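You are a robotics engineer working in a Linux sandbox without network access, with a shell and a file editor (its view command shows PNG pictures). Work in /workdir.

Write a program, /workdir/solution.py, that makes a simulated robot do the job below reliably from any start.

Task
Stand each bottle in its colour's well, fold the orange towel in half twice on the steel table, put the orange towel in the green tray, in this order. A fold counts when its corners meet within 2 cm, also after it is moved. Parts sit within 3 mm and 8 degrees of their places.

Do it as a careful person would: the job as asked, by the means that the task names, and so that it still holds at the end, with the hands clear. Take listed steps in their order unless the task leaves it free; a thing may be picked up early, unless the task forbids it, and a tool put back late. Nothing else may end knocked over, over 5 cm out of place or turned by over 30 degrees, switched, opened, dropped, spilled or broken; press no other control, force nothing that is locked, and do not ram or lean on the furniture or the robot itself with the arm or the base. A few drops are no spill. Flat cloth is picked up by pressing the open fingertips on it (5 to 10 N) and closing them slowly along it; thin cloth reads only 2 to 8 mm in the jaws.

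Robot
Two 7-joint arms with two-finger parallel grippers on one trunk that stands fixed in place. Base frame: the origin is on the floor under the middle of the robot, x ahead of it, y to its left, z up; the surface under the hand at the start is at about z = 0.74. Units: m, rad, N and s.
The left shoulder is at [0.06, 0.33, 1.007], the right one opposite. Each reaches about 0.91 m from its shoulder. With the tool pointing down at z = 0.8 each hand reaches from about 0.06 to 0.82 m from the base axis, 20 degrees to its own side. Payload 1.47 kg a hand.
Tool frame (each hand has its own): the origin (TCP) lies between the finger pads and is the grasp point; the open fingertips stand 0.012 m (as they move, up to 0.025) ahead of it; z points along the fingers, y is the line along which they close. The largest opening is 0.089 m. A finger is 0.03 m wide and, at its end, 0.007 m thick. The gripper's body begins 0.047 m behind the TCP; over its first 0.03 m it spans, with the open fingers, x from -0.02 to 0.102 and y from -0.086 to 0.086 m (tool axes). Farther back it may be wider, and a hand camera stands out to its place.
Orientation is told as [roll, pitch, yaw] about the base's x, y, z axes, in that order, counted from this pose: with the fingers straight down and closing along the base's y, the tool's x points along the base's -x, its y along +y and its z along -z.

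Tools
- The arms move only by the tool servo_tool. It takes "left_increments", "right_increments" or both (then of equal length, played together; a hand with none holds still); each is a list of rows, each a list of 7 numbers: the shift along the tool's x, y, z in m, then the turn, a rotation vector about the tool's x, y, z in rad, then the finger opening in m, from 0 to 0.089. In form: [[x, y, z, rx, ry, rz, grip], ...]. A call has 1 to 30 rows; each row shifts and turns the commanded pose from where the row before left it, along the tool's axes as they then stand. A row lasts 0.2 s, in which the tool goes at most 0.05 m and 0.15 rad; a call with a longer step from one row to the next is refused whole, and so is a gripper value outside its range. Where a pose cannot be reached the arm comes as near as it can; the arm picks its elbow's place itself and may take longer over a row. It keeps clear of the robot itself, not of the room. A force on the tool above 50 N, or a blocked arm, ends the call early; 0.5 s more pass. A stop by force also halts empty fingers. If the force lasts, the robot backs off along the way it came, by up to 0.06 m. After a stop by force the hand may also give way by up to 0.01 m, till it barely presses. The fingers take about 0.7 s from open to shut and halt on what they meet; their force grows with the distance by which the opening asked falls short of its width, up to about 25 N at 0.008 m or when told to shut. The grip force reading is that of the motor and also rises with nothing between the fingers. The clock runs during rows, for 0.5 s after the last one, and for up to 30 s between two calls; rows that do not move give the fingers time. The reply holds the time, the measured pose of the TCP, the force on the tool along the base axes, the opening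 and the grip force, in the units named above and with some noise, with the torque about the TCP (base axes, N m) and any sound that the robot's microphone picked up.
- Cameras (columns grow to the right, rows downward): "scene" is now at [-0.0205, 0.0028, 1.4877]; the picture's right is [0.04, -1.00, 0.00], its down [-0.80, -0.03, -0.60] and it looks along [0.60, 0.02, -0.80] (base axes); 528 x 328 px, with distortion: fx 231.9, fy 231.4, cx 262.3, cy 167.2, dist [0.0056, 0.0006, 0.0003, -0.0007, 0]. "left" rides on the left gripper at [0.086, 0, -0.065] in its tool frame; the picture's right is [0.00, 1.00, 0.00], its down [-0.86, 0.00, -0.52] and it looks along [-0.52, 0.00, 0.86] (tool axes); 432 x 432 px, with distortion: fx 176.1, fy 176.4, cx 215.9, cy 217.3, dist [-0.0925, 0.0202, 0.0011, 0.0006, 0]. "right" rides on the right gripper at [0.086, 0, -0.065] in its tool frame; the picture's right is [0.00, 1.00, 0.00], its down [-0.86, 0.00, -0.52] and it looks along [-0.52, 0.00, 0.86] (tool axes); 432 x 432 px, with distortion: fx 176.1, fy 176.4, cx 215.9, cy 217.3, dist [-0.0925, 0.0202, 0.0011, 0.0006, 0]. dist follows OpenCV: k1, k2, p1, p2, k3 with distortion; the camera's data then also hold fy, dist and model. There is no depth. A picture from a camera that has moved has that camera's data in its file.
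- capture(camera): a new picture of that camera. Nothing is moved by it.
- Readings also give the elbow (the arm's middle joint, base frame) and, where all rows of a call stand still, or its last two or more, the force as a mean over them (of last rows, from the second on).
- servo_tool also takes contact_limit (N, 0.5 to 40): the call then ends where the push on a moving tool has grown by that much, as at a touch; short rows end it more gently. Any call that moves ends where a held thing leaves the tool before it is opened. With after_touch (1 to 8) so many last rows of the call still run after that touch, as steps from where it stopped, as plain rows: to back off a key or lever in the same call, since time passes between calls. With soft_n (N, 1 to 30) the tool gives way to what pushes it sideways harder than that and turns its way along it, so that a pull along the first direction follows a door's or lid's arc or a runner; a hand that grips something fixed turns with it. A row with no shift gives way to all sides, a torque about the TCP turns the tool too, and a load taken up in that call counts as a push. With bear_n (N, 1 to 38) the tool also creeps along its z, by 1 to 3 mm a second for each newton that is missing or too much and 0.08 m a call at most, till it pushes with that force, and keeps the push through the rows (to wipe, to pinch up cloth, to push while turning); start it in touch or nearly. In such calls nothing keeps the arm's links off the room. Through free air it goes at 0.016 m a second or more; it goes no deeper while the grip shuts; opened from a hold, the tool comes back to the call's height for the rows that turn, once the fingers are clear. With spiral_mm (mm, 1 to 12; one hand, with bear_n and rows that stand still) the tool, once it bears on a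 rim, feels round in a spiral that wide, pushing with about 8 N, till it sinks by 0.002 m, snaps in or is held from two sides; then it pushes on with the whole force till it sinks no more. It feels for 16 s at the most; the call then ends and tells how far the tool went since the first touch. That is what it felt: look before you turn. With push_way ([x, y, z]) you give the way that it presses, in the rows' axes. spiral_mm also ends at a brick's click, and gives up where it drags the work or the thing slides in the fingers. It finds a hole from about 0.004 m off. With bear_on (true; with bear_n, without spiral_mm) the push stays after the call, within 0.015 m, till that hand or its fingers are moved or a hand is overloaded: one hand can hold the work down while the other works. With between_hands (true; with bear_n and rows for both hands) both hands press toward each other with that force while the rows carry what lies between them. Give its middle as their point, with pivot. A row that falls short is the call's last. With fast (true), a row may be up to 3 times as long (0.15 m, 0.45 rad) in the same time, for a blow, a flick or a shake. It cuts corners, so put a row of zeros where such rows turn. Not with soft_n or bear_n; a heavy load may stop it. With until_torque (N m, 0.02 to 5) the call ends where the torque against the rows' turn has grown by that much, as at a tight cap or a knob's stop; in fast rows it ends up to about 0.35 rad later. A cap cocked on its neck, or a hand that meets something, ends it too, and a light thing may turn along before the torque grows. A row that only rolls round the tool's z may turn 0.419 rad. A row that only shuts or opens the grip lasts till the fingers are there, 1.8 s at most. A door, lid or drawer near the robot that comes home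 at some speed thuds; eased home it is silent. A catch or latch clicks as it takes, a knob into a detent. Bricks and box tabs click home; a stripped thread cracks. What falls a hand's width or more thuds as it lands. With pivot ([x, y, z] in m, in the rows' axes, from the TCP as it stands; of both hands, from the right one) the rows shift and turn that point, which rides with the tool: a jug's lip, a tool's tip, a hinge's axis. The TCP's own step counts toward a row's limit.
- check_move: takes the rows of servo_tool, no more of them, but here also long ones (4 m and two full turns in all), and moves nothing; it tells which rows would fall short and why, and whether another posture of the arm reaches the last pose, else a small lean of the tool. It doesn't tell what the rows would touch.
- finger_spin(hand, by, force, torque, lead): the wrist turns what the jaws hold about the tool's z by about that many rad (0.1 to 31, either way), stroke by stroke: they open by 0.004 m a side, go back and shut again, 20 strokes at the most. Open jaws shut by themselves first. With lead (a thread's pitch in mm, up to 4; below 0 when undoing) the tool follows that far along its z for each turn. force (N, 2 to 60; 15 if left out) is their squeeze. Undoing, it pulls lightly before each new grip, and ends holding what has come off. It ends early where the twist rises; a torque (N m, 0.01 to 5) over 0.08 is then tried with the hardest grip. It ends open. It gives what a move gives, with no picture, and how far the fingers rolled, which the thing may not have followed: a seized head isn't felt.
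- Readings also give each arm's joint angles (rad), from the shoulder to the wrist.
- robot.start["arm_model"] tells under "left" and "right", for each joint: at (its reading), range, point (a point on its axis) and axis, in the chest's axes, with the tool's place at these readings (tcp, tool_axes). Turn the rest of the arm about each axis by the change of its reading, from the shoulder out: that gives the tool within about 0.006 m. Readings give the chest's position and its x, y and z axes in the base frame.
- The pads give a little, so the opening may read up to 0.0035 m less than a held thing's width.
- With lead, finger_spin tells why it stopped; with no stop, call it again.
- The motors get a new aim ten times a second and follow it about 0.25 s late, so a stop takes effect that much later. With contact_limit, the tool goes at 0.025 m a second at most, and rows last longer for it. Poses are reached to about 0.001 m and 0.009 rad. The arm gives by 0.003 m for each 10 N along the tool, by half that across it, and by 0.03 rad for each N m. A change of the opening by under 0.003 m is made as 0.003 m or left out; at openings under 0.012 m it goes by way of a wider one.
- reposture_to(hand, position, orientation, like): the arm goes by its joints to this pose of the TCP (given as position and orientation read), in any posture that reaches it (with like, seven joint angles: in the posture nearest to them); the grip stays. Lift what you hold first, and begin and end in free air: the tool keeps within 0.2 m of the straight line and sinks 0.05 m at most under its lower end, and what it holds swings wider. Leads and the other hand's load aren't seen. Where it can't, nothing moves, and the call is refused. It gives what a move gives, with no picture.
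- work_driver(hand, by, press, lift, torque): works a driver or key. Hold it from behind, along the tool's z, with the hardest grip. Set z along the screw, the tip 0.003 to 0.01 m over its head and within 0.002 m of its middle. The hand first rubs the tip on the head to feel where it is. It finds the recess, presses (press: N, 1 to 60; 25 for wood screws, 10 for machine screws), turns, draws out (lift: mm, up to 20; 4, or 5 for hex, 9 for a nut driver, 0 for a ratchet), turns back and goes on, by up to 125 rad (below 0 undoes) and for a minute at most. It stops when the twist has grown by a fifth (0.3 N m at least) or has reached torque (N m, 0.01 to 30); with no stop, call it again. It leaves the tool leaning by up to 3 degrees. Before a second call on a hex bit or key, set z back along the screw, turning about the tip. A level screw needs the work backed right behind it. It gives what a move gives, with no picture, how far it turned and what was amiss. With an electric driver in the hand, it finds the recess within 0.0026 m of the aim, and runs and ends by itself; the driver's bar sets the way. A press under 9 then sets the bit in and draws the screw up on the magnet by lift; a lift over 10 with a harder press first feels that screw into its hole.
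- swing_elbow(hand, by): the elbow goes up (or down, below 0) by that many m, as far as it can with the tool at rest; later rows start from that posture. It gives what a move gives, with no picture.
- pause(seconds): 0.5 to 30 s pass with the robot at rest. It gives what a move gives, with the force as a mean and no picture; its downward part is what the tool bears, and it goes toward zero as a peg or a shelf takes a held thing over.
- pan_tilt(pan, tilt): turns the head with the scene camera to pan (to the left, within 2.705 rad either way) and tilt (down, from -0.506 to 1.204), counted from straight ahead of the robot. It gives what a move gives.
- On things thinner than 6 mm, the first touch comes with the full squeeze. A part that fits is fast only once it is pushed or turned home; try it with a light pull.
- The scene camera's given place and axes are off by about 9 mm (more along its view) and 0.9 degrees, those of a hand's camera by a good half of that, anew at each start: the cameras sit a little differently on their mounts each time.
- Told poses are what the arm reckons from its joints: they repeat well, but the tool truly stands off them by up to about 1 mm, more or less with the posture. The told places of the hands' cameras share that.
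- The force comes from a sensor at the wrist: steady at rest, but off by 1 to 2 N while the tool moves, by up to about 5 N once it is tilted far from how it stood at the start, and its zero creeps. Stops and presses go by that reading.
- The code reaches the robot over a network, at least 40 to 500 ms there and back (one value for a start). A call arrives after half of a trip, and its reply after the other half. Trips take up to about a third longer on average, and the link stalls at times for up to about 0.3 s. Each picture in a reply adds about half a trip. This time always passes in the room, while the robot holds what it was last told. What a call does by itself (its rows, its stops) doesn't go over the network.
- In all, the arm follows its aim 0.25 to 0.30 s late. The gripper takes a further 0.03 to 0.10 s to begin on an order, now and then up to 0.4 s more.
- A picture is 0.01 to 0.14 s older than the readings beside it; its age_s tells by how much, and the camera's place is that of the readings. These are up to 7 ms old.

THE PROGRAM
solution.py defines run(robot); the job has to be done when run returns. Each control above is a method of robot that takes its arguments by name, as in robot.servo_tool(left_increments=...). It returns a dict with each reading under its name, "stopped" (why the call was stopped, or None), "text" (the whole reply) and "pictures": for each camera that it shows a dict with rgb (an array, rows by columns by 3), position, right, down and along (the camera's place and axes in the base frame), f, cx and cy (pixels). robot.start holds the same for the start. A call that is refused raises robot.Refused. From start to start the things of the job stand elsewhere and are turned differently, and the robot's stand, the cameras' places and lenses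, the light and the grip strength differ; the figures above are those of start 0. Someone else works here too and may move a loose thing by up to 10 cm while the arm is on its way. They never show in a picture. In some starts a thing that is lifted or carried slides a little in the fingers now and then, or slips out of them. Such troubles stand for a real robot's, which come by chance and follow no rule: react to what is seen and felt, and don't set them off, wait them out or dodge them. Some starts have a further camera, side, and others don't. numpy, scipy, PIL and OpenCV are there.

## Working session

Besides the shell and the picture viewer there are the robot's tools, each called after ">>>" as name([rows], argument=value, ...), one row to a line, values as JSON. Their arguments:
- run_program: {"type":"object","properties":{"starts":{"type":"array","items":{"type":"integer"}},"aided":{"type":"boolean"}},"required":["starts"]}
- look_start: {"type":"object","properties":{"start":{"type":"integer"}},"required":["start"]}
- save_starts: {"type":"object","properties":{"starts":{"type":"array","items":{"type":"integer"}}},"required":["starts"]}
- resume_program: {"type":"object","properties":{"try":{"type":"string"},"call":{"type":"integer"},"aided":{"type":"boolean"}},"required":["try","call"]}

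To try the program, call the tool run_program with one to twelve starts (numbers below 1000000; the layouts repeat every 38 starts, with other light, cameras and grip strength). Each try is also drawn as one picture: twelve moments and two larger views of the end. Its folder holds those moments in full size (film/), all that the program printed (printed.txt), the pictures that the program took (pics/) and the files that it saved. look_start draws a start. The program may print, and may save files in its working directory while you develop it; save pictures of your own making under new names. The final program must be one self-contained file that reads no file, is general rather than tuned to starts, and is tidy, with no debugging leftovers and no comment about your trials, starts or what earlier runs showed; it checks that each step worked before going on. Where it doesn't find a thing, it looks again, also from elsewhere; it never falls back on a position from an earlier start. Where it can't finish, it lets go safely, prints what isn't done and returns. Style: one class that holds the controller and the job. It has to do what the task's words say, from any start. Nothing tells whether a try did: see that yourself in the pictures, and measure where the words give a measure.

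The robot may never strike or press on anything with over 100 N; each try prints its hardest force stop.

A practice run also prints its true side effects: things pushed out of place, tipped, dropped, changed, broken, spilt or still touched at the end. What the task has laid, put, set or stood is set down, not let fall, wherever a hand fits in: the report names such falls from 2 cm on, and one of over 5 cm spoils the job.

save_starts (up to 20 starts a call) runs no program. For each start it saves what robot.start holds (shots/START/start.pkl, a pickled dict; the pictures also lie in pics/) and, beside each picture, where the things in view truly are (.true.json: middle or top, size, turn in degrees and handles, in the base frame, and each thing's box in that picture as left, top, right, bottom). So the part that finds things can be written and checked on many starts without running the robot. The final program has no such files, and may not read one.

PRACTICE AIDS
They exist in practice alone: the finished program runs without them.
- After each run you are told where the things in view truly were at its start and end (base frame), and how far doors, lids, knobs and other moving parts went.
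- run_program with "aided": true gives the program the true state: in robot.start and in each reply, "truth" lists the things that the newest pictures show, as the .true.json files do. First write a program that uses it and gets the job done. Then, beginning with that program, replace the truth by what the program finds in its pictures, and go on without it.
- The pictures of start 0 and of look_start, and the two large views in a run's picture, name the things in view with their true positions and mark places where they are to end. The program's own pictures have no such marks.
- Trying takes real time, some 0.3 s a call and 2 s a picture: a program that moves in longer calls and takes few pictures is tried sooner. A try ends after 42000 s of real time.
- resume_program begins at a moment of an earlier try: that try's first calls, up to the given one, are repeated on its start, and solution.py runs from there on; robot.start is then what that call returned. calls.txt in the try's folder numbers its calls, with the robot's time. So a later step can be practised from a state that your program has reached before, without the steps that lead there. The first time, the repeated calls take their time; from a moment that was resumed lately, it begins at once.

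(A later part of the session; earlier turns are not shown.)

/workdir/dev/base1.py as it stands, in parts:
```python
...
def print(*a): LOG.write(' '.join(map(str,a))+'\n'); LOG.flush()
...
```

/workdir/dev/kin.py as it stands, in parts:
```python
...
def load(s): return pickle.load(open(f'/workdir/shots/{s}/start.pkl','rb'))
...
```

View /workdir/dev/a.png

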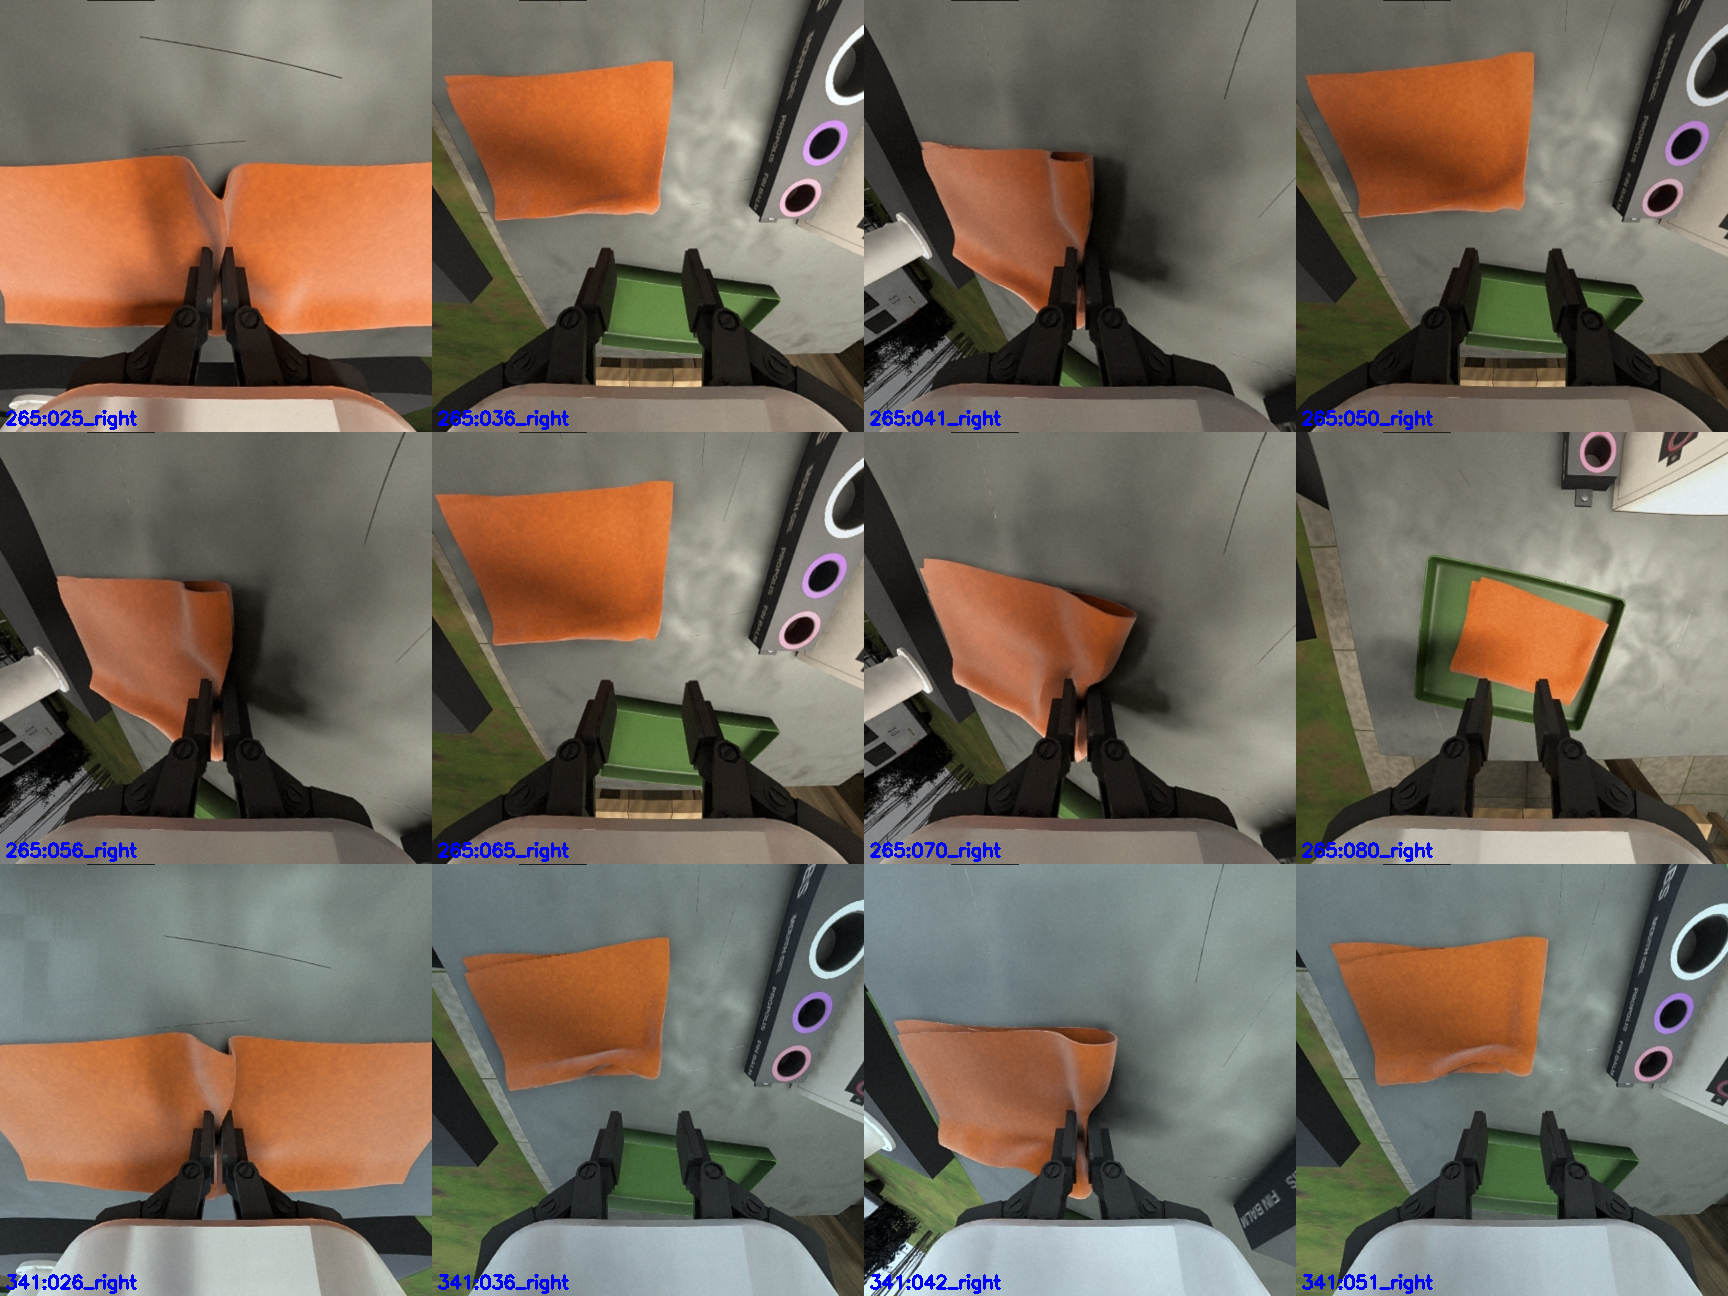

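```bash
cd /workdir/dev; cat > t2.py <<'E'
import pickle,numpy as np,cv2
S=pickle.load(open('/workdir/runs/008_start3/shots.pkl','rb'))
ims=[]
for i,s in enumerate(S):
    c,p,L=s[0],s[1],s[2]
    print(i,c,L[c+'_position'] if c!='scene' else '',L.get(c+'_orientation'),L.get(c+'_width'))
    im=cv2.resize(p['rgb'][:,:,::-1].copy(),(288,288),interpolation=cv2.INTER_AREA); cv2.putText(im,str(i),(5,20),0,.7,(255,0,0),2); ims.append(im)
while len(ims)%6: ims.append(ims[0]*0)
cv2.imwrite('a.png',np.vstack([np.hstack(ims[i:i+6]) for i in range(0,len(ims),6)]))
print(S[0][3][:2]); print({k:v for k,v in S[0][1].items() if k!='rgb'})
E
python3 t2.py
```

```text
0 right [0.6603, -0.06, 0.8998] [-0.002, 0.496, -3.134] 0.0884
1 right [0.6596, -0.0599, 0.8197] [0.003, 0.541, 3.141] 0.0884
2 right [0.6602, -0.1603, 0.8201] [-0.006, 0.543, 3.134] 0.0884
3 right [0.6591, 0.0201, 0.8201] [0.0, 0.538, -2.736] 0.0884
4 right [0.6594, -0.1198, 0.8502] [0.0, 0.305, -1.946] 0.0884
5 right [0.6202, -0.0601, 0.859] [0.002, 0.002, 1.941] 0.0884
6 right [0.6195, -0.0998, 0.8306] [0.002, -0.199, 0.945] 0.0884
7 right [0.6008, -0.0597, 0.8592] [-0.002, -0.002, 0.34] 0.0884
8 right [0.5493, -0.1005, 0.9508] [-0.003, -0.002, 1.738] 0.0884
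9 right [0.5499, -0.0593, 0.9802] [0.004, 0.499, -3.136] 0.0884
10 right [0.5499, -0.0592, 0.98] [0.004, 0.497, -3.136] 0.0596
11 right [0.5499, -0.0592, 0.98] [0.004, 0.497, -3.136] 0.0396
12 right [0.5499, -0.0592, 0.98] [0.004, 0.497, -3.136] 0.0196
13 right [0.5499, -0.0592, 0.98] [0.004, 0.497, -3.136] 0.0
14 left [0.4997, 0.3504, 0.9802] [0.0, 0.536, 3.14] 0.0888
15 left [0.4501, 0.3498, 0.8992] [0.002, 0.543, -3.135] 0.0888
16 left [0.5805, 0.2995, 0.9005] [-0.007, 0.543, 3.136] 0.0888
17 left [0.4996, 0.3502, 0.8996] [-0.002, 0.195, -1.646] 0.0888
18 left [0.4996, 0.3499, 0.8993] [-0.005, 0.197, 1.646] 0.0888
19 left [0.6198, 0.1, 0.8997] [0.002, 0.536, 2.641] 0.0888
20 left [0.6599, 0.0405, 0.82] [0.002, 0.536, 2.641] 0.0888
21 left [0.6596, 0.0403, 0.8203] [-0.002, 0.544, 2.637] 0.06
22 left [0.6596, 0.0403, 0.8202] [-0.002, 0.544, 2.637] 0.04
23 left [0.6596, 0.0403, 0.8202] [-0.002, 0.544, 2.637] 0.02
24 left [0.6596, 0.0404, 0.8202] [-0.002, 0.544, 2.637] 0.0
[{'name': 'red care bottle', 'centre': [0.512, 0.425, 0.784], 'size': [0.032, 0.032, 0.089], 'yaw': -14.0, 'tilt': 0, 'foot_top_z': [0.74, 0.829]}, {'name': 'yellow care bottle', 'centre': [0.681, 0.417, 0.779], 'size': [0.027, 0.027, 0.079], 'yaw': -127.0, 'tilt': 0, 'foot_top_z': [0.74, 0.819]}]
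{'position': array([ 0.7038, -0.0599,  0.9979]), 'right': array([ 0.007 , -1.    , -0.0029]), 'down': array([-0.9988, -0.0072,  0.048 ]), 'along': array([-0.048 ,  0.0025, -0.9988]), 'f': 176.1, 'cx': 215.9, 'cy': 217.3, 'fy': 176.4, 'dist': array([-0.0925,  0.0202,  0.0011,  0.0006,  0.    ]), 'model': 'radial', 'age_s': 0.053}
```

View /workdir/dev/a.png

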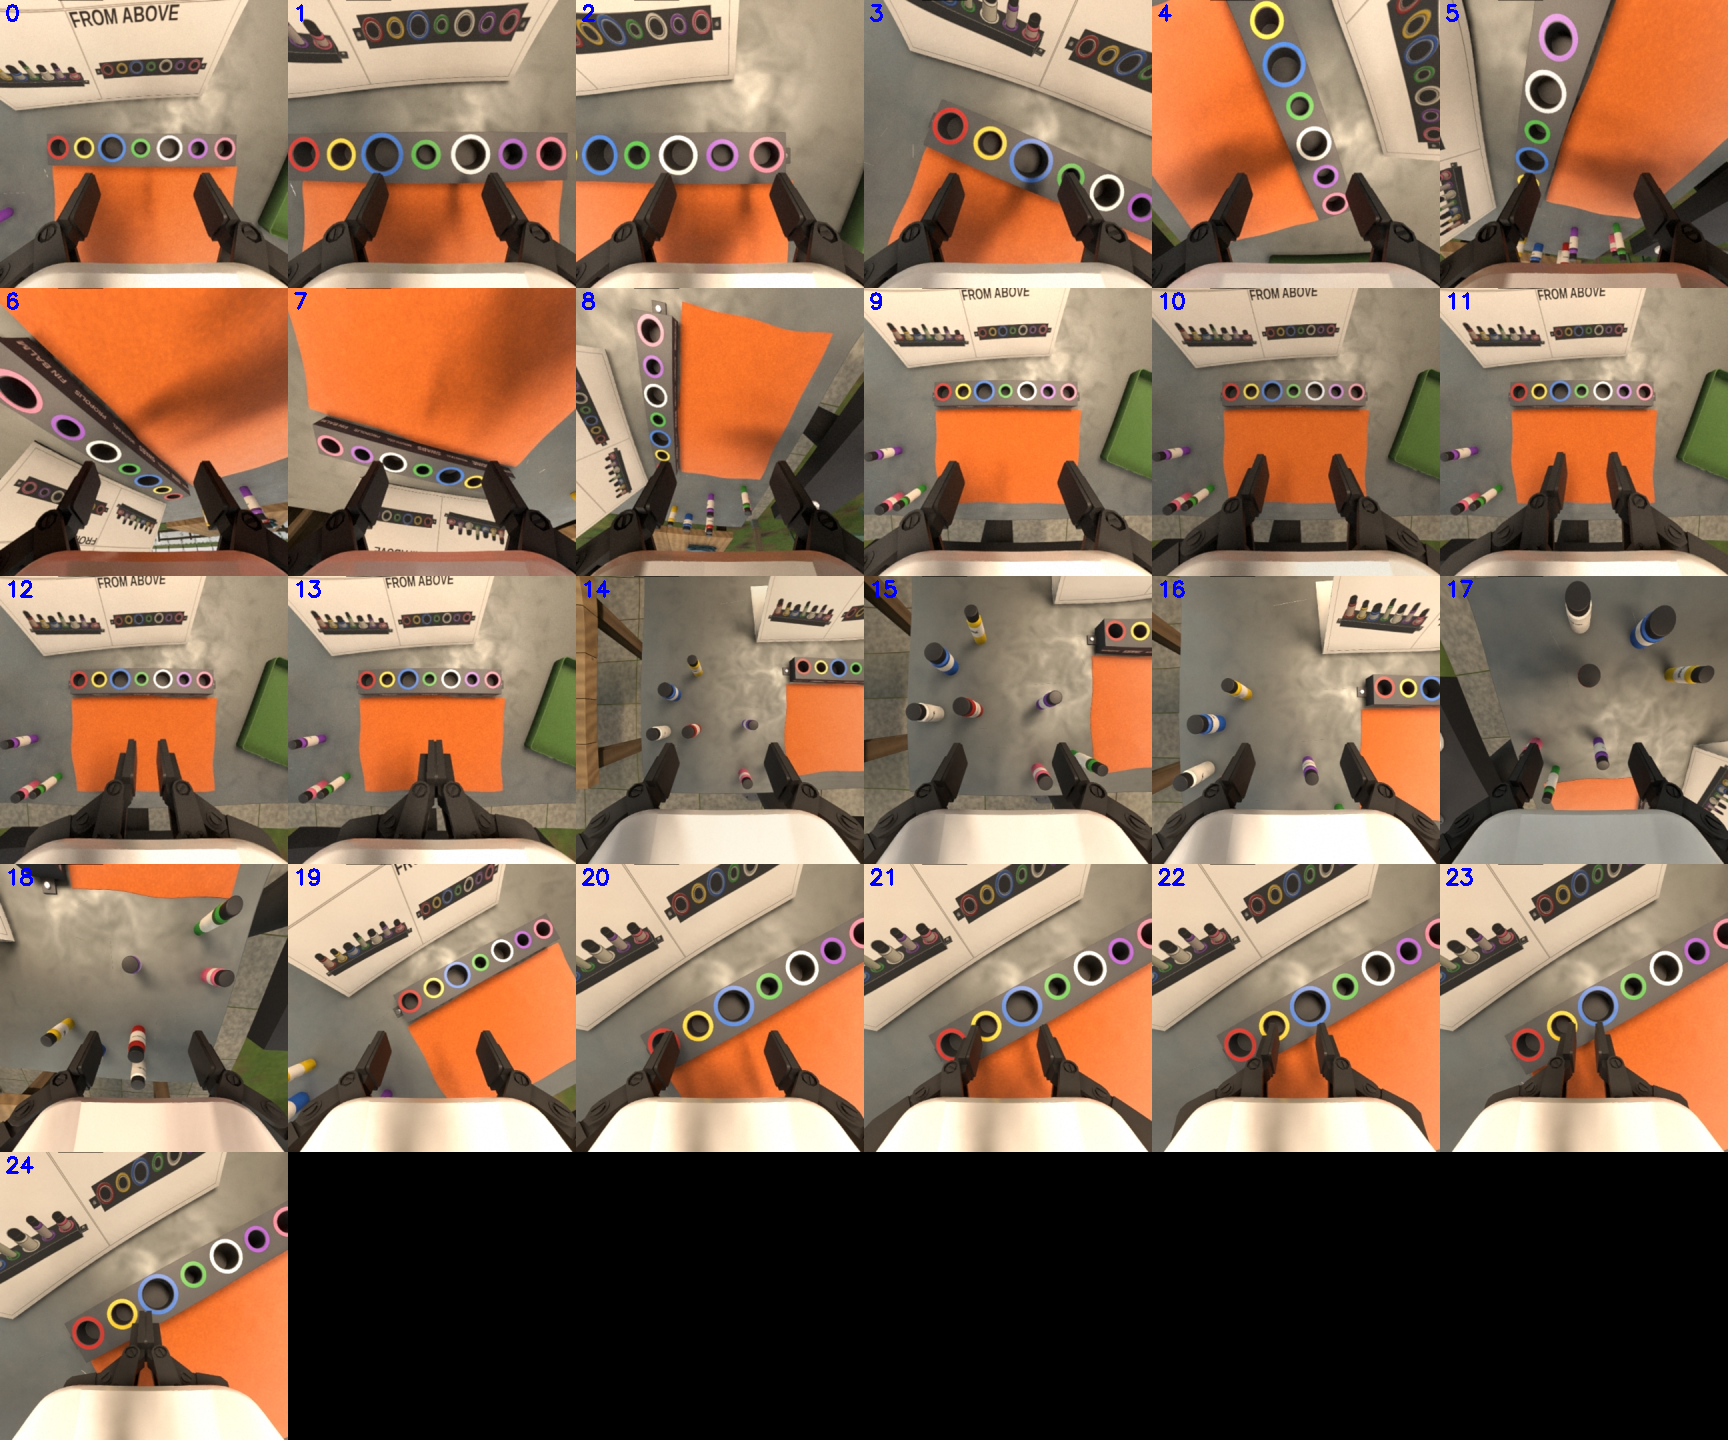

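```bash
cd /workdir/dev; cat > t2.py <<'E'
import pickle,numpy as np,cv2
S=pickle.load(open('/workdir/runs/008_start3/shots.pkl','rb'))
def crop(i,x,y,w=144):
    return cv2.resize(S[i][1]['rgb'][y:y+w,x:x+w,::-1].copy(),(576,576),interpolation=cv2.INTER_CUBIC)
ims=[crop(1,90,160),crop(6,0,90),crop(5,60,0),crop(17,160,0),crop(18,288,20),crop(18,140,200)]
cv2.imwrite('a.png',np.vstack([np.hstack(ims[i:i+3]) for i in range(0,len(ims),3)]))
E
python3 t2.py
```

```text
(no output)
```

View /workdir/dev/a.png

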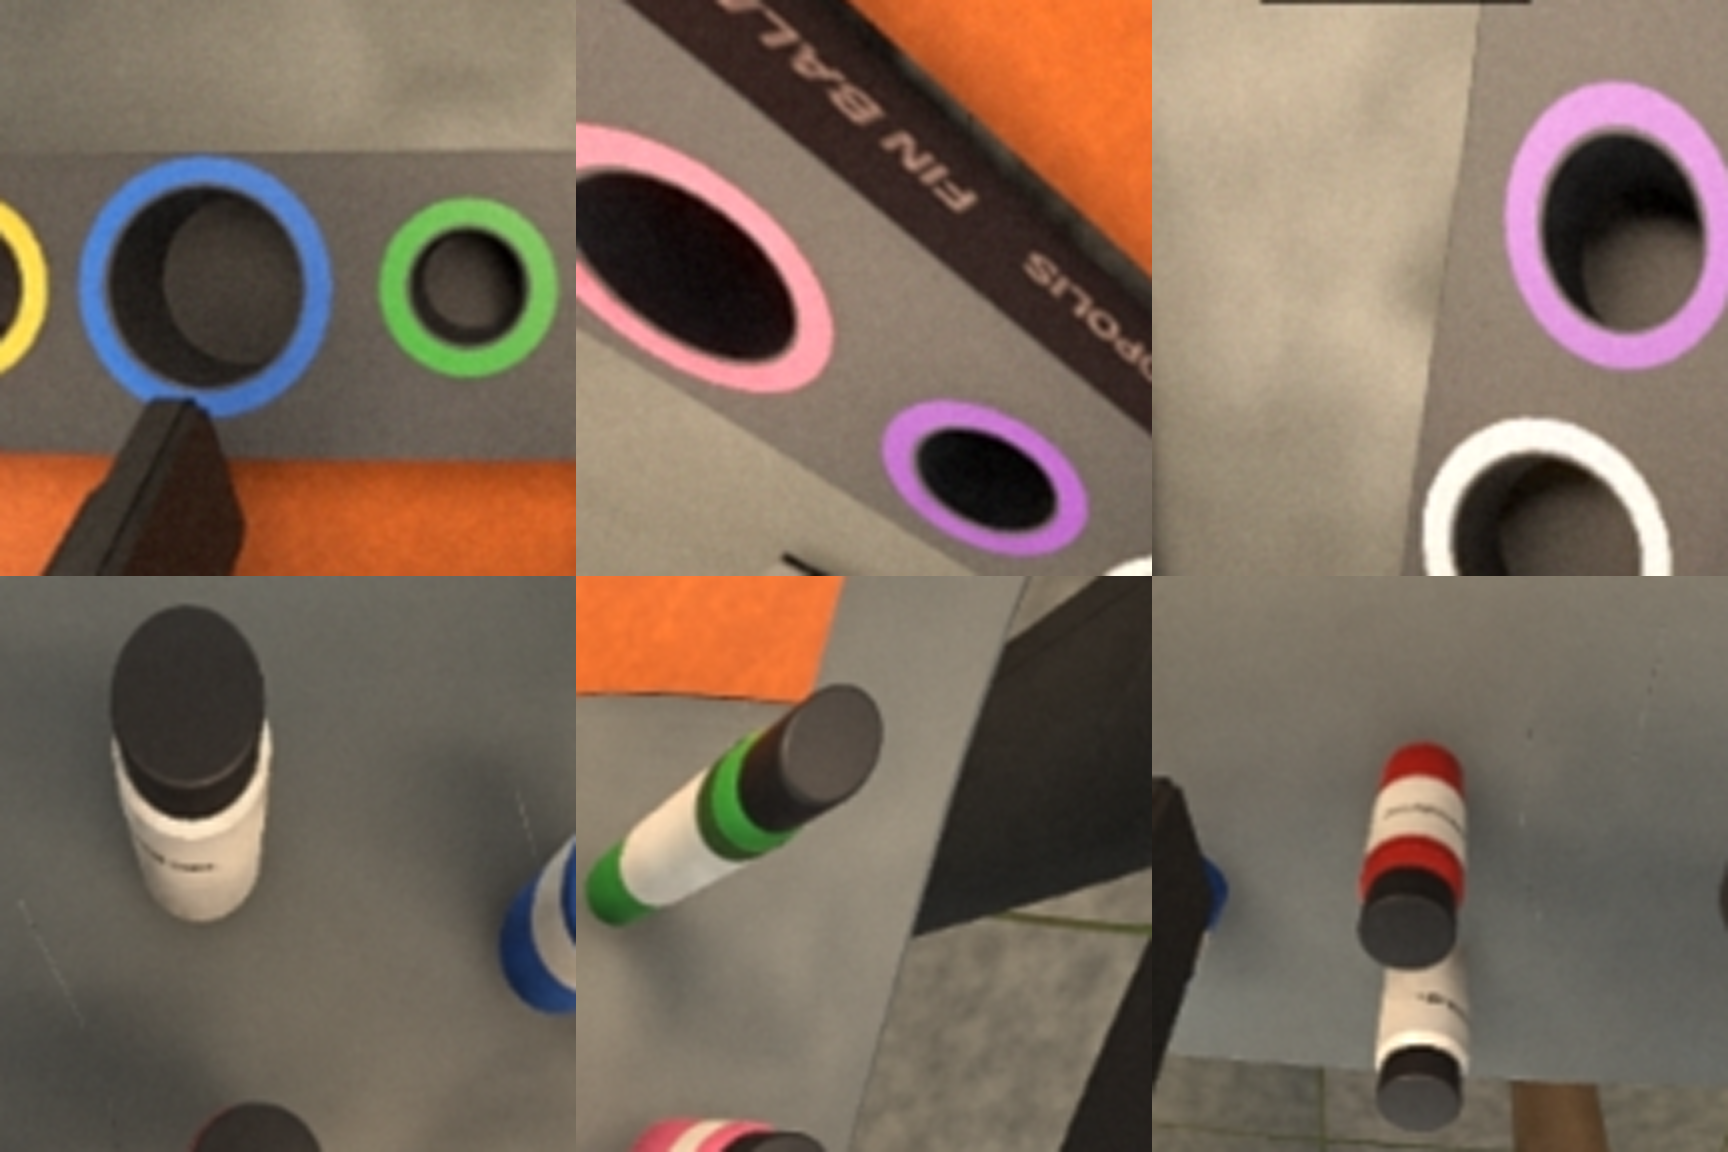

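```bash
cd /workdir/dev; cat > geo.py <<'E'
import pickle,numpy as np,cv2
from scipy.spatial.transform import Rotation as Rot
from scipy.ndimage import map_coordinates
from scipy.optimize import least_squares
np.set_printoptions(precision=4,suppress=True,linewidth=160)
def cam(p,e=np.zeros(6)):
    A=np.array([p['right'],p['down'],p['along']],float).T
    return np.array(p['position'])+A@e[:3],A@Rot.from_rotvec(e[3:]).as_matrix()
def proj(p,X,e=np.zeros(6)):
    o,A=cam(p,e); c=(X-o)@A; x,y=c[...,0]/c[...,2],c[...,1]/c[...,2]; r=x*x+y*y; k1,k2,p1,p2,_=p['dist']; g=1+k1*r+k2*r*r
    return np.stack([p['f']*(x*g+2*p1*x*y+p2*(r+2*x*x))+p['cx'],p['fy']*(y*g+p1*(r+2*y*y)+2*p2*x*y)+p['cy']],-1)
def samp(p,uv): return np.stack([map_coordinates(p['rgb'][...,c].astype(float),[uv[...,1],uv[...,0]],order=1,cval=np.nan) for c in range(3)],-1)
def back(p,uv,z,e=np.zeros(6)):
    o,A=cam(p,e); K=np.array([[p['f'],0,p['cx']],[0,p['fy'],p['cy']],[0,0,1.]])
    n=cv2.undistortPointsIter(np.asarray(uv,float).reshape(-1,1,2),K,np.array(p['dist'],float),None,None,(3,20,1e-6)).reshape(-1,2)
    D=np.c_[n,np.ones(len(n))]@A.T
    return o+D*((z-o[2])/D[:,2:])
E
cat > t3.py <<'E'
from geo import *
S=pickle.load(open('/workdir/runs/008_start3/shots.pkl','rb'))
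ims=[]
xs=np.arange(.62,.78,.0005); ys=np.arange(.2,-.3,-.0005)
for i in (0,1,5,8,9,19,20):
    X=np.stack(np.broadcast_arrays(xs[::-1,None],ys[None],.775),-1)
    im=np.nan_to_num(samp(S[i][1],proj(S[i][1],X))).astype(np.uint8)[80:280,:,::-1].copy(); ims.append(im)
cv2.imwrite('a.png',np.vstack(ims))
E
python3 t3.py
```

```text
(no output)
```

View /workdir/dev/a.png

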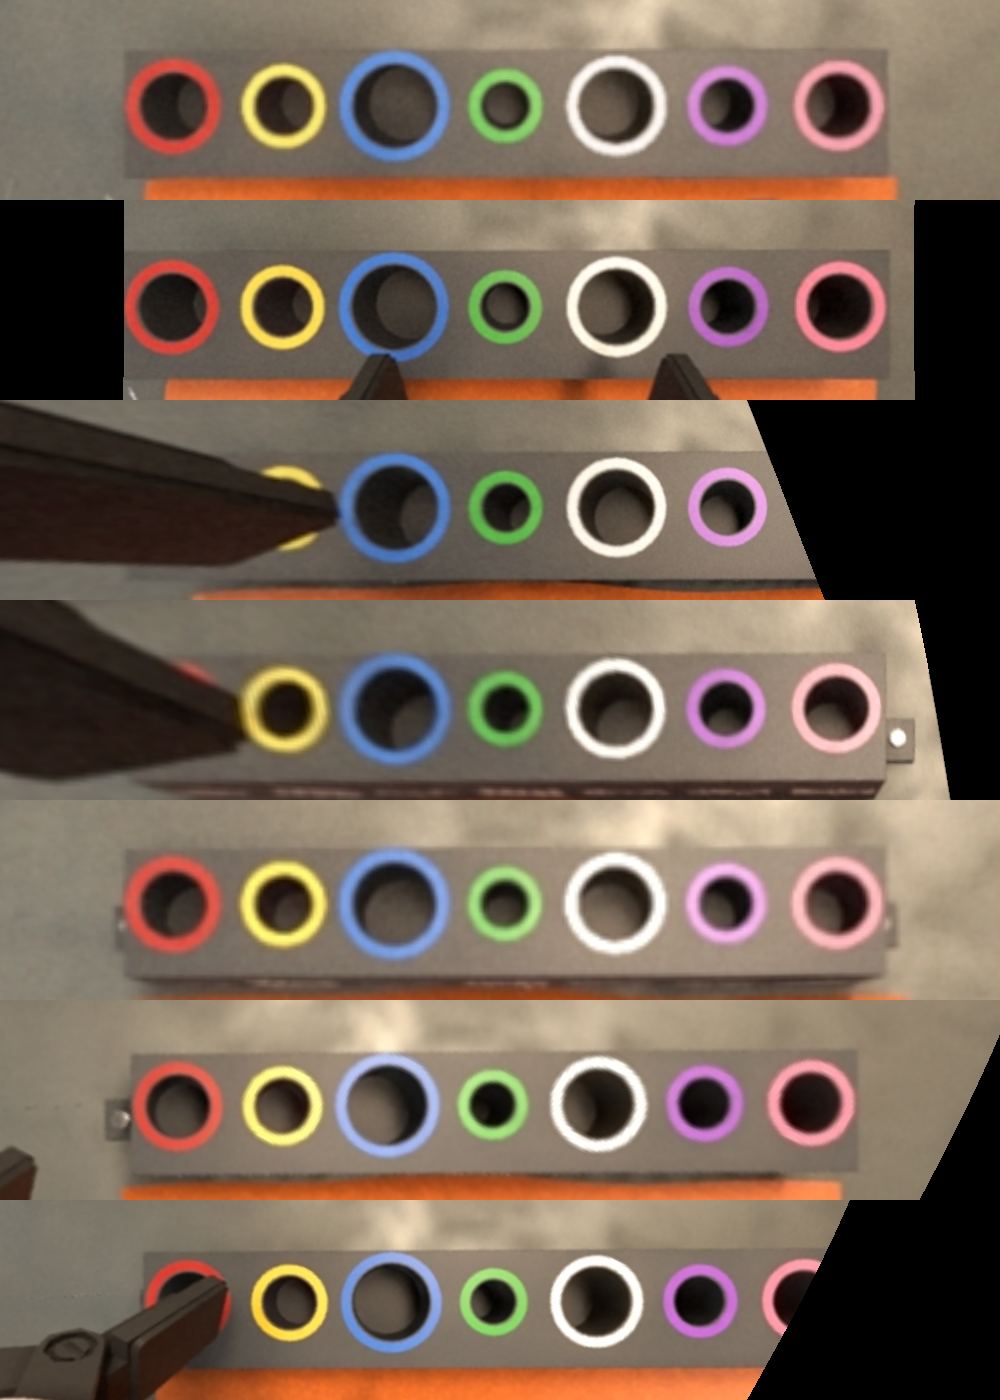

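```bash
cd /workdir/dev; cat > t3.py <<'E'
from geo import *
from scipy.ndimage import gaussian_filter1d
S=pickle.load(open('/workdir/runs/008_start3/shots.pkl','rb'))
D=np.array([.032,.027,.040,.022,.035,.025,.030])
def ring(p,c,r,e,span):
    a=np.linspace(0,2*np.pi,48,endpoint=False); N=np.c_[np.cos(a),np.sin(a),0*a]; t=np.arange(-span,span+1e-9,.00025)
    V=samp(p,proj(p,c+N[:,None]*(r+t)[None,:,None],e)).max(-1); G=-gaussian_filter1d(V,2,axis=1,order=1,mode='nearest')
    ok=np.isfinite(G).all(1); G=np.nan_to_num(G); k=G[:,1:-1].argmax(1)+1; i=np.arange(48); g0,g1,g2=G[i,k-1],G[i,k],G[i,k+1]
    o=t[k]+.00025*.5*(g0-g2)/np.minimum(g0-2*g1+g2,-1e-9); ok&=(g1>2)&(k>1)&(k<len(t)-2)
    if ok.sum()<30: return None
    f=least_squares(lambda x:(N[ok,:2]@x[:2]+x[2]-o[ok])*1000,np.zeros(3),loss='cauchy',f_scale=.3,x_scale=.001)
    return c+[f.x[0],f.x[1],0],r+f.x[2],(abs(f.fun)<.5).sum()
C=np.c_[np.full(7,.6865),.1135-.0554*np.arange(7),np.full(7,.775)]
E={'right':np.zeros(6),'left':np.array([0,0,-.009,0,0,0.])}
views=[0,1,2,3,4,5,6,7,8,9,14,15,16,19,20]
for it in range(4):
    obs=[]
    for v in views:
        c,p=S[v][:2]
        for k in range(7):
            o,A=cam(p,E[c]); q=(C[k]-o)@A
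            if q[2]<.3*np.linalg.norm(q): continue
            x=C[k]; f=None
            for sp in (.006,.004,.003):
                f=ring(p,x,D[k]/2+.008,E[c],sp)
                if f is None: break
                x=f[0]
            if f and f[2]>=36: obs.append((v,k,proj(p,x,E[c]),f[1]))
    def res(x):
        e={'right':x[:6],'left':x[6:12]}; P=x[12:].reshape(7,3)
        return np.r_[np.concatenate([proj(S[v][1],P[k],e[S[v][0]])-uv for v,k,uv,r in obs]),x[:12]/np.tile([.005]*3+[.009]*3,2)*.2]
    f=least_squares(res,np.r_[E['right'],E['left'],C.ravel()],loss='soft_l1',f_scale=.3,x_scale=.001)
    E={'right':f.x[:6],'left':f.x[6:12]}; C=f.x[12:].reshape(7,3)
    print(len(obs),np.sqrt(np.mean(f.fun**2)),E)
print(C,np.diff(C[:,1]))
print([round(np.median([o[3] for o in obs if o[1]==k])*2000-D[k]*1000,2) for k in range(7)])
R=f.fun[:-12].reshape(-1,2)
for v in views: print(v,np.round(R[[o[0]==v for o in obs]].T,2).tolist())
pickle.dump((E,C),open('cal3.pkl','wb'))
# radial profiles
p=S[1][1]
for k in (1,3,4):
    a=np.linspace(0,2*np.pi,48,endpoint=False); N=np.c_[np.cos(a),np.sin(a),0*a]; t=np.arange(-.002,.0101,.0005)
    print(k,np.nanmedian(samp(p,proj(p,C[k]+N[:,None]*(D[k]/2+t)[None,:,None],E['right'])).max(-1),0).astype(int))
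E
python3 t3.py
```

```text
74 0.11073944065277562 {'right': array([-0.0024, -0.0011,  0.0065, -0.0026, -0.0017,  0.0018]), 'left': array([-0.0005,  0.0008, -0.0065, -0.006 , -0.0044,  0.005 ])}
74 0.11149610830245295 {'right': array([-0.0024, -0.0011,  0.0066, -0.0027, -0.0017,  0.0017]), 'left': array([-0.0005,  0.0008, -0.0065, -0.0059, -0.0044,  0.005 ])}
74 0.11149633925829372 {'right': array([-0.0024, -0.0011,  0.0066, -0.0027, -0.0017,  0.0017]), 'left': array([-0.0005,  0.0008, -0.0065, -0.0059, -0.0044,  0.005 ])}
74 0.11149639272472486 {'right': array([-0.0024, -0.0011,  0.0066, -0.0027, -0.0017,  0.0017]), 'left': array([-0.0005,  0.0008, -0.0065, -0.0059, -0.0044,  0.005 ])}
[[ 0.6877  0.1151  0.7704]
 [ 0.6876  0.0601  0.7704]
 [ 0.6876  0.0052  0.7703]
 [ 0.6876 -0.0498  0.7702]
 [ 0.6876 -0.1049  0.7703]
 [ 0.6875 -0.1599  0.7703]
 [ 0.6874 -0.2148  0.7702]] [-0.055 -0.055 -0.055 -0.055 -0.055 -0.055]
[np.float64(14.41), np.float64(14.38), np.float64(14.15), np.float64(14.17), np.float64(14.42), np.float64(13.94), np.float64(14.34)]
0 [[-0.02, 0.1, 0.06, 0.04, 0.04, 0.08, -0.06], [0.02, -0.03, 0.02, -0.01, -0.03, -0.05, 0.01]]
1 [[0.07, 0.08, 0.16, 0.12, 0.08, -0.0, -0.18], [0.11, 0.03, 0.0, 0.0, 0.06, 0.12, 0.13]]
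2 [[-0.09, -0.02, -0.04, -0.15, -0.19], [-0.13, -0.14, -0.11, -0.06, -0.07]]
3 [[-0.04, 0.05, 0.02, -0.13], [-0.03, -0.06, -0.18, -0.13]]
4 [[-0.14, -0.12, -0.05, -0.12, -0.09, -0.08], [-0.09, -0.0, -0.01, 0.07, -0.05, -0.03]]
5 [[0.03, 0.04, -0.04, 0.01], [0.0, 0.05, 0.03, 0.02]]
6 [[0.07, 0.02, -0.03], [-0.06, -0.06, -0.12]]
7 [[0.25, 0.15, 0.12, 0.04, -0.19], [0.0, 0.16, 0.26, 0.27, 0.23]]
8 [[-0.09, -0.03, -0.03, -0.05, -0.16, -0.14], [-0.01, 0.04, 0.04, -0.04, -0.13, -0.28]]
9 [[0.12, 0.15, 0.1, 0.19, 0.24, 0.26, 0.24], [0.08, 0.08, 0.08, 0.05, 0.12, 0.14, 0.18]]
14 [[0.13, 0.19, 0.06, -0.03], [0.14, 0.24, 0.21, 0.12]]
15 [[-0.06, -0.08], [-0.25, -0.25]]
16 [[-0.06, -0.17], [-0.18, -0.12]]
19 [[-0.03, -0.01, -0.01, -0.02, 0.05, 0.03, 0.0], [0.02, 0.0, -0.04, -0.01, 0.02, -0.06, 0.06]]
20 [[0.03, 0.03, 0.0, 0.06, -0.06], [0.09, -0.03, -0.02, 0.01, 0.1]]
1 [ 42  44  46  52  60  83 117 157 200 232 248 253 253 253 253 252 244 224 188 151 122 110 105 105 104]
3 [ 42  39  36  33  38  60  91 125 155 176 186 190 191 191 191 189 184 171 150 128 111 106 109 111 112]
4 [ 41  42  44  47  57  82 118 160 209 239 252 254 255 255 255 254 250 235 199 164 135 125 124 124 123]
```

```bash
cd /workdir/dev; cat > t4.py <<'E'
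from geo import *
S=pickle.load(open('/workdir/runs/008_start3/shots.pkl','rb')); E,C=pickle.load(open('cal3.pkl','rb'))
T={}
for s in S:
    for t in s[3]:
        if 'bottle' in t['name']: T[t['name']]=t
ims=[]
for n,t in T.items():
    c=np.array(t['centre']); r=t['size'][0]/2; h=t['size'][2]; best=None
    for v in (15,16,17,18,19):
        p=S[v][1]; o,A=cam(p,E['left']); d=o-c; uv=proj(p,np.array([c-[0,0,h/2],c+[0,0,h/2]]),E['left'])
        if (uv>10).all() and (uv[:,0]<420).all() and (uv[:,1]<310).all() and ((c-o)@A)[2]>0:
            L=np.linalg.norm(uv[0]-uv[1])
            if best is None or L>best[0]: best=(L,v)
    v=best[1]; p=S[v][1]; o,A=cam(p,E['left']); f=o-c; f[2]=0; f/=np.linalg.norm(f); l=np.cross([0,0,1],f)
    zs=np.arange(.11,-.01,-.0002); ts=np.arange(-.025,.025,.0002)
    X=np.array([c[0],c[1],.74])+f*r+zs[:,None,None]*[0,0,1]+ts[None,:,None]*l
    im=np.nan_to_num(samp(p,proj(p,X,E['left']))).astype(np.uint8)[:,:,::-1].copy()
    for z in np.arange(0,.101,.01): y=int((.11-z)/.0002); cv2.line(im,(0,y),(20,y),(255,0,0),1)
    ims.append(im)
    print(n,t['size'],v,best[0],'elev',np.degrees(np.arctan2(o[2]-c[2],np.linalg.norm((o-c)[:2]))))
    col=samp(p,proj(p,np.array([c[0],c[1],.74])+f*r+np.arange(0,1.0,.04)[:,None]*h*[0,0,1],E['left'])).astype(int); print(' '.join('%d,%d,%d'%tuple(x) for x in col))
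cv2.imwrite('a.png',np.hstack(ims))
E
python3 t4.py
```

```text
red care bottle [0.032, 0.032, 0.089] 18 40.49766285455337 elev 53.63593999968827
121,49,40 129,30,22 139,26,18 145,28,19 148,28,19 148,32,20 162,67,50 212,152,129 225,189,160 222,193,162 227,198,167 221,194,164 187,161,133 194,169,140 216,191,159 215,187,157 218,175,149 154,70,54 145,29,19 159,33,22 159,36,25 105,31,23 39,22,17 33,28,23 30,25,20
yellow care bottle [0.027, 0.027, 0.079] 17 55.527290091932144 elev 49.38312153238597
73,59,25 73,58,12 78,62,10 83,65,9 86,69,10 90,71,10 94,75,13 93,76,28 104,94,72 107,101,92 112,107,98 113,107,100 67,62,56 73,68,61 121,116,106 125,117,105 120,106,69 115,91,19 126,98,16 133,103,19 108,86,27 26,21,11 23,21,19 25,23,20 25,22,19
blue care bottle [0.04, 0.04, 0.069] 17 42.748169482607594 elev 58.910184399013445
75,75,76 41,48,63 23,35,60 21,37,67 23,40,72 25,44,77 27,47,82 28,47,84 31,47,80 63,70,88 123,116,114 140,127,112 146,131,113 147,133,116 148,133,117 147,137,124 85,86,92 28,43,74 43,72,122 55,90,149 54,87,144 34,51,84 22,22,30 22,20,20 25,21,22
green care bottle [0.022, 0.022, 0.094] 18 63.26020704160806 elev 59.2511699809368
119,109,93 115,108,90 99,103,78 58,83,44 41,85,33 42,94,35 45,104,37 48,111,40 52,107,40 130,148,104 186,175,149 187,170,148 191,175,152 201,185,161 204,189,164 202,187,162 199,183,157 199,183,157 196,182,157 124,124,94 49,69,30 64,122,50 60,142,48 46,89,35 32,28,23
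white care bottle [0.035, 0.035, 0.074] 17 39.698560674838774 elev 65.59721832982889
95,89,76 93,86,73 98,89,74 121,107,90 155,139,118 170,151,128 173,152,128 178,157,132 180,159,134 181,159,135 184,162,137 190,167,140 197,173,145 204,179,150 210,186,158 169,145,119 184,160,134 213,188,159 210,186,157 207,183,156 204,180,152 237,214,183 251,230,199 230,212,186 63,53,40
purple care bottle [0.025, 0.025, 0.084] 17 37.85844397437764 elev 53.92978782293549
60,36,72 62,34,80 64,35,86 67,36,90 71,38,92 71,40,90 91,68,101 139,127,136 154,147,139 154,150,137 157,153,139 159,155,142 162,159,144 162,158,144 163,159,146 168,162,155 108,94,106 67,43,82 90,53,114 97,55,123 74,47,93 30,21,33 29,28,27 28,26,24 41,37,32
pink care bottle [0.03, 0.03, 0.064] 17 30.968273404858493 elev 48.75010108465466
112,83,77 115,69,71 121,60,66 125,54,63 129,53,64 135,56,70 142,59,74 146,61,75 143,67,78 108,51,59 59,27,30 36,24,23 30,26,23 30,27,24 30,28,24 29,27,24 30,28,25 29,28,25 28,27,24 27,25,23 27,26,23 29,28,26 28,26,24 27,26,24 26,25,22
```

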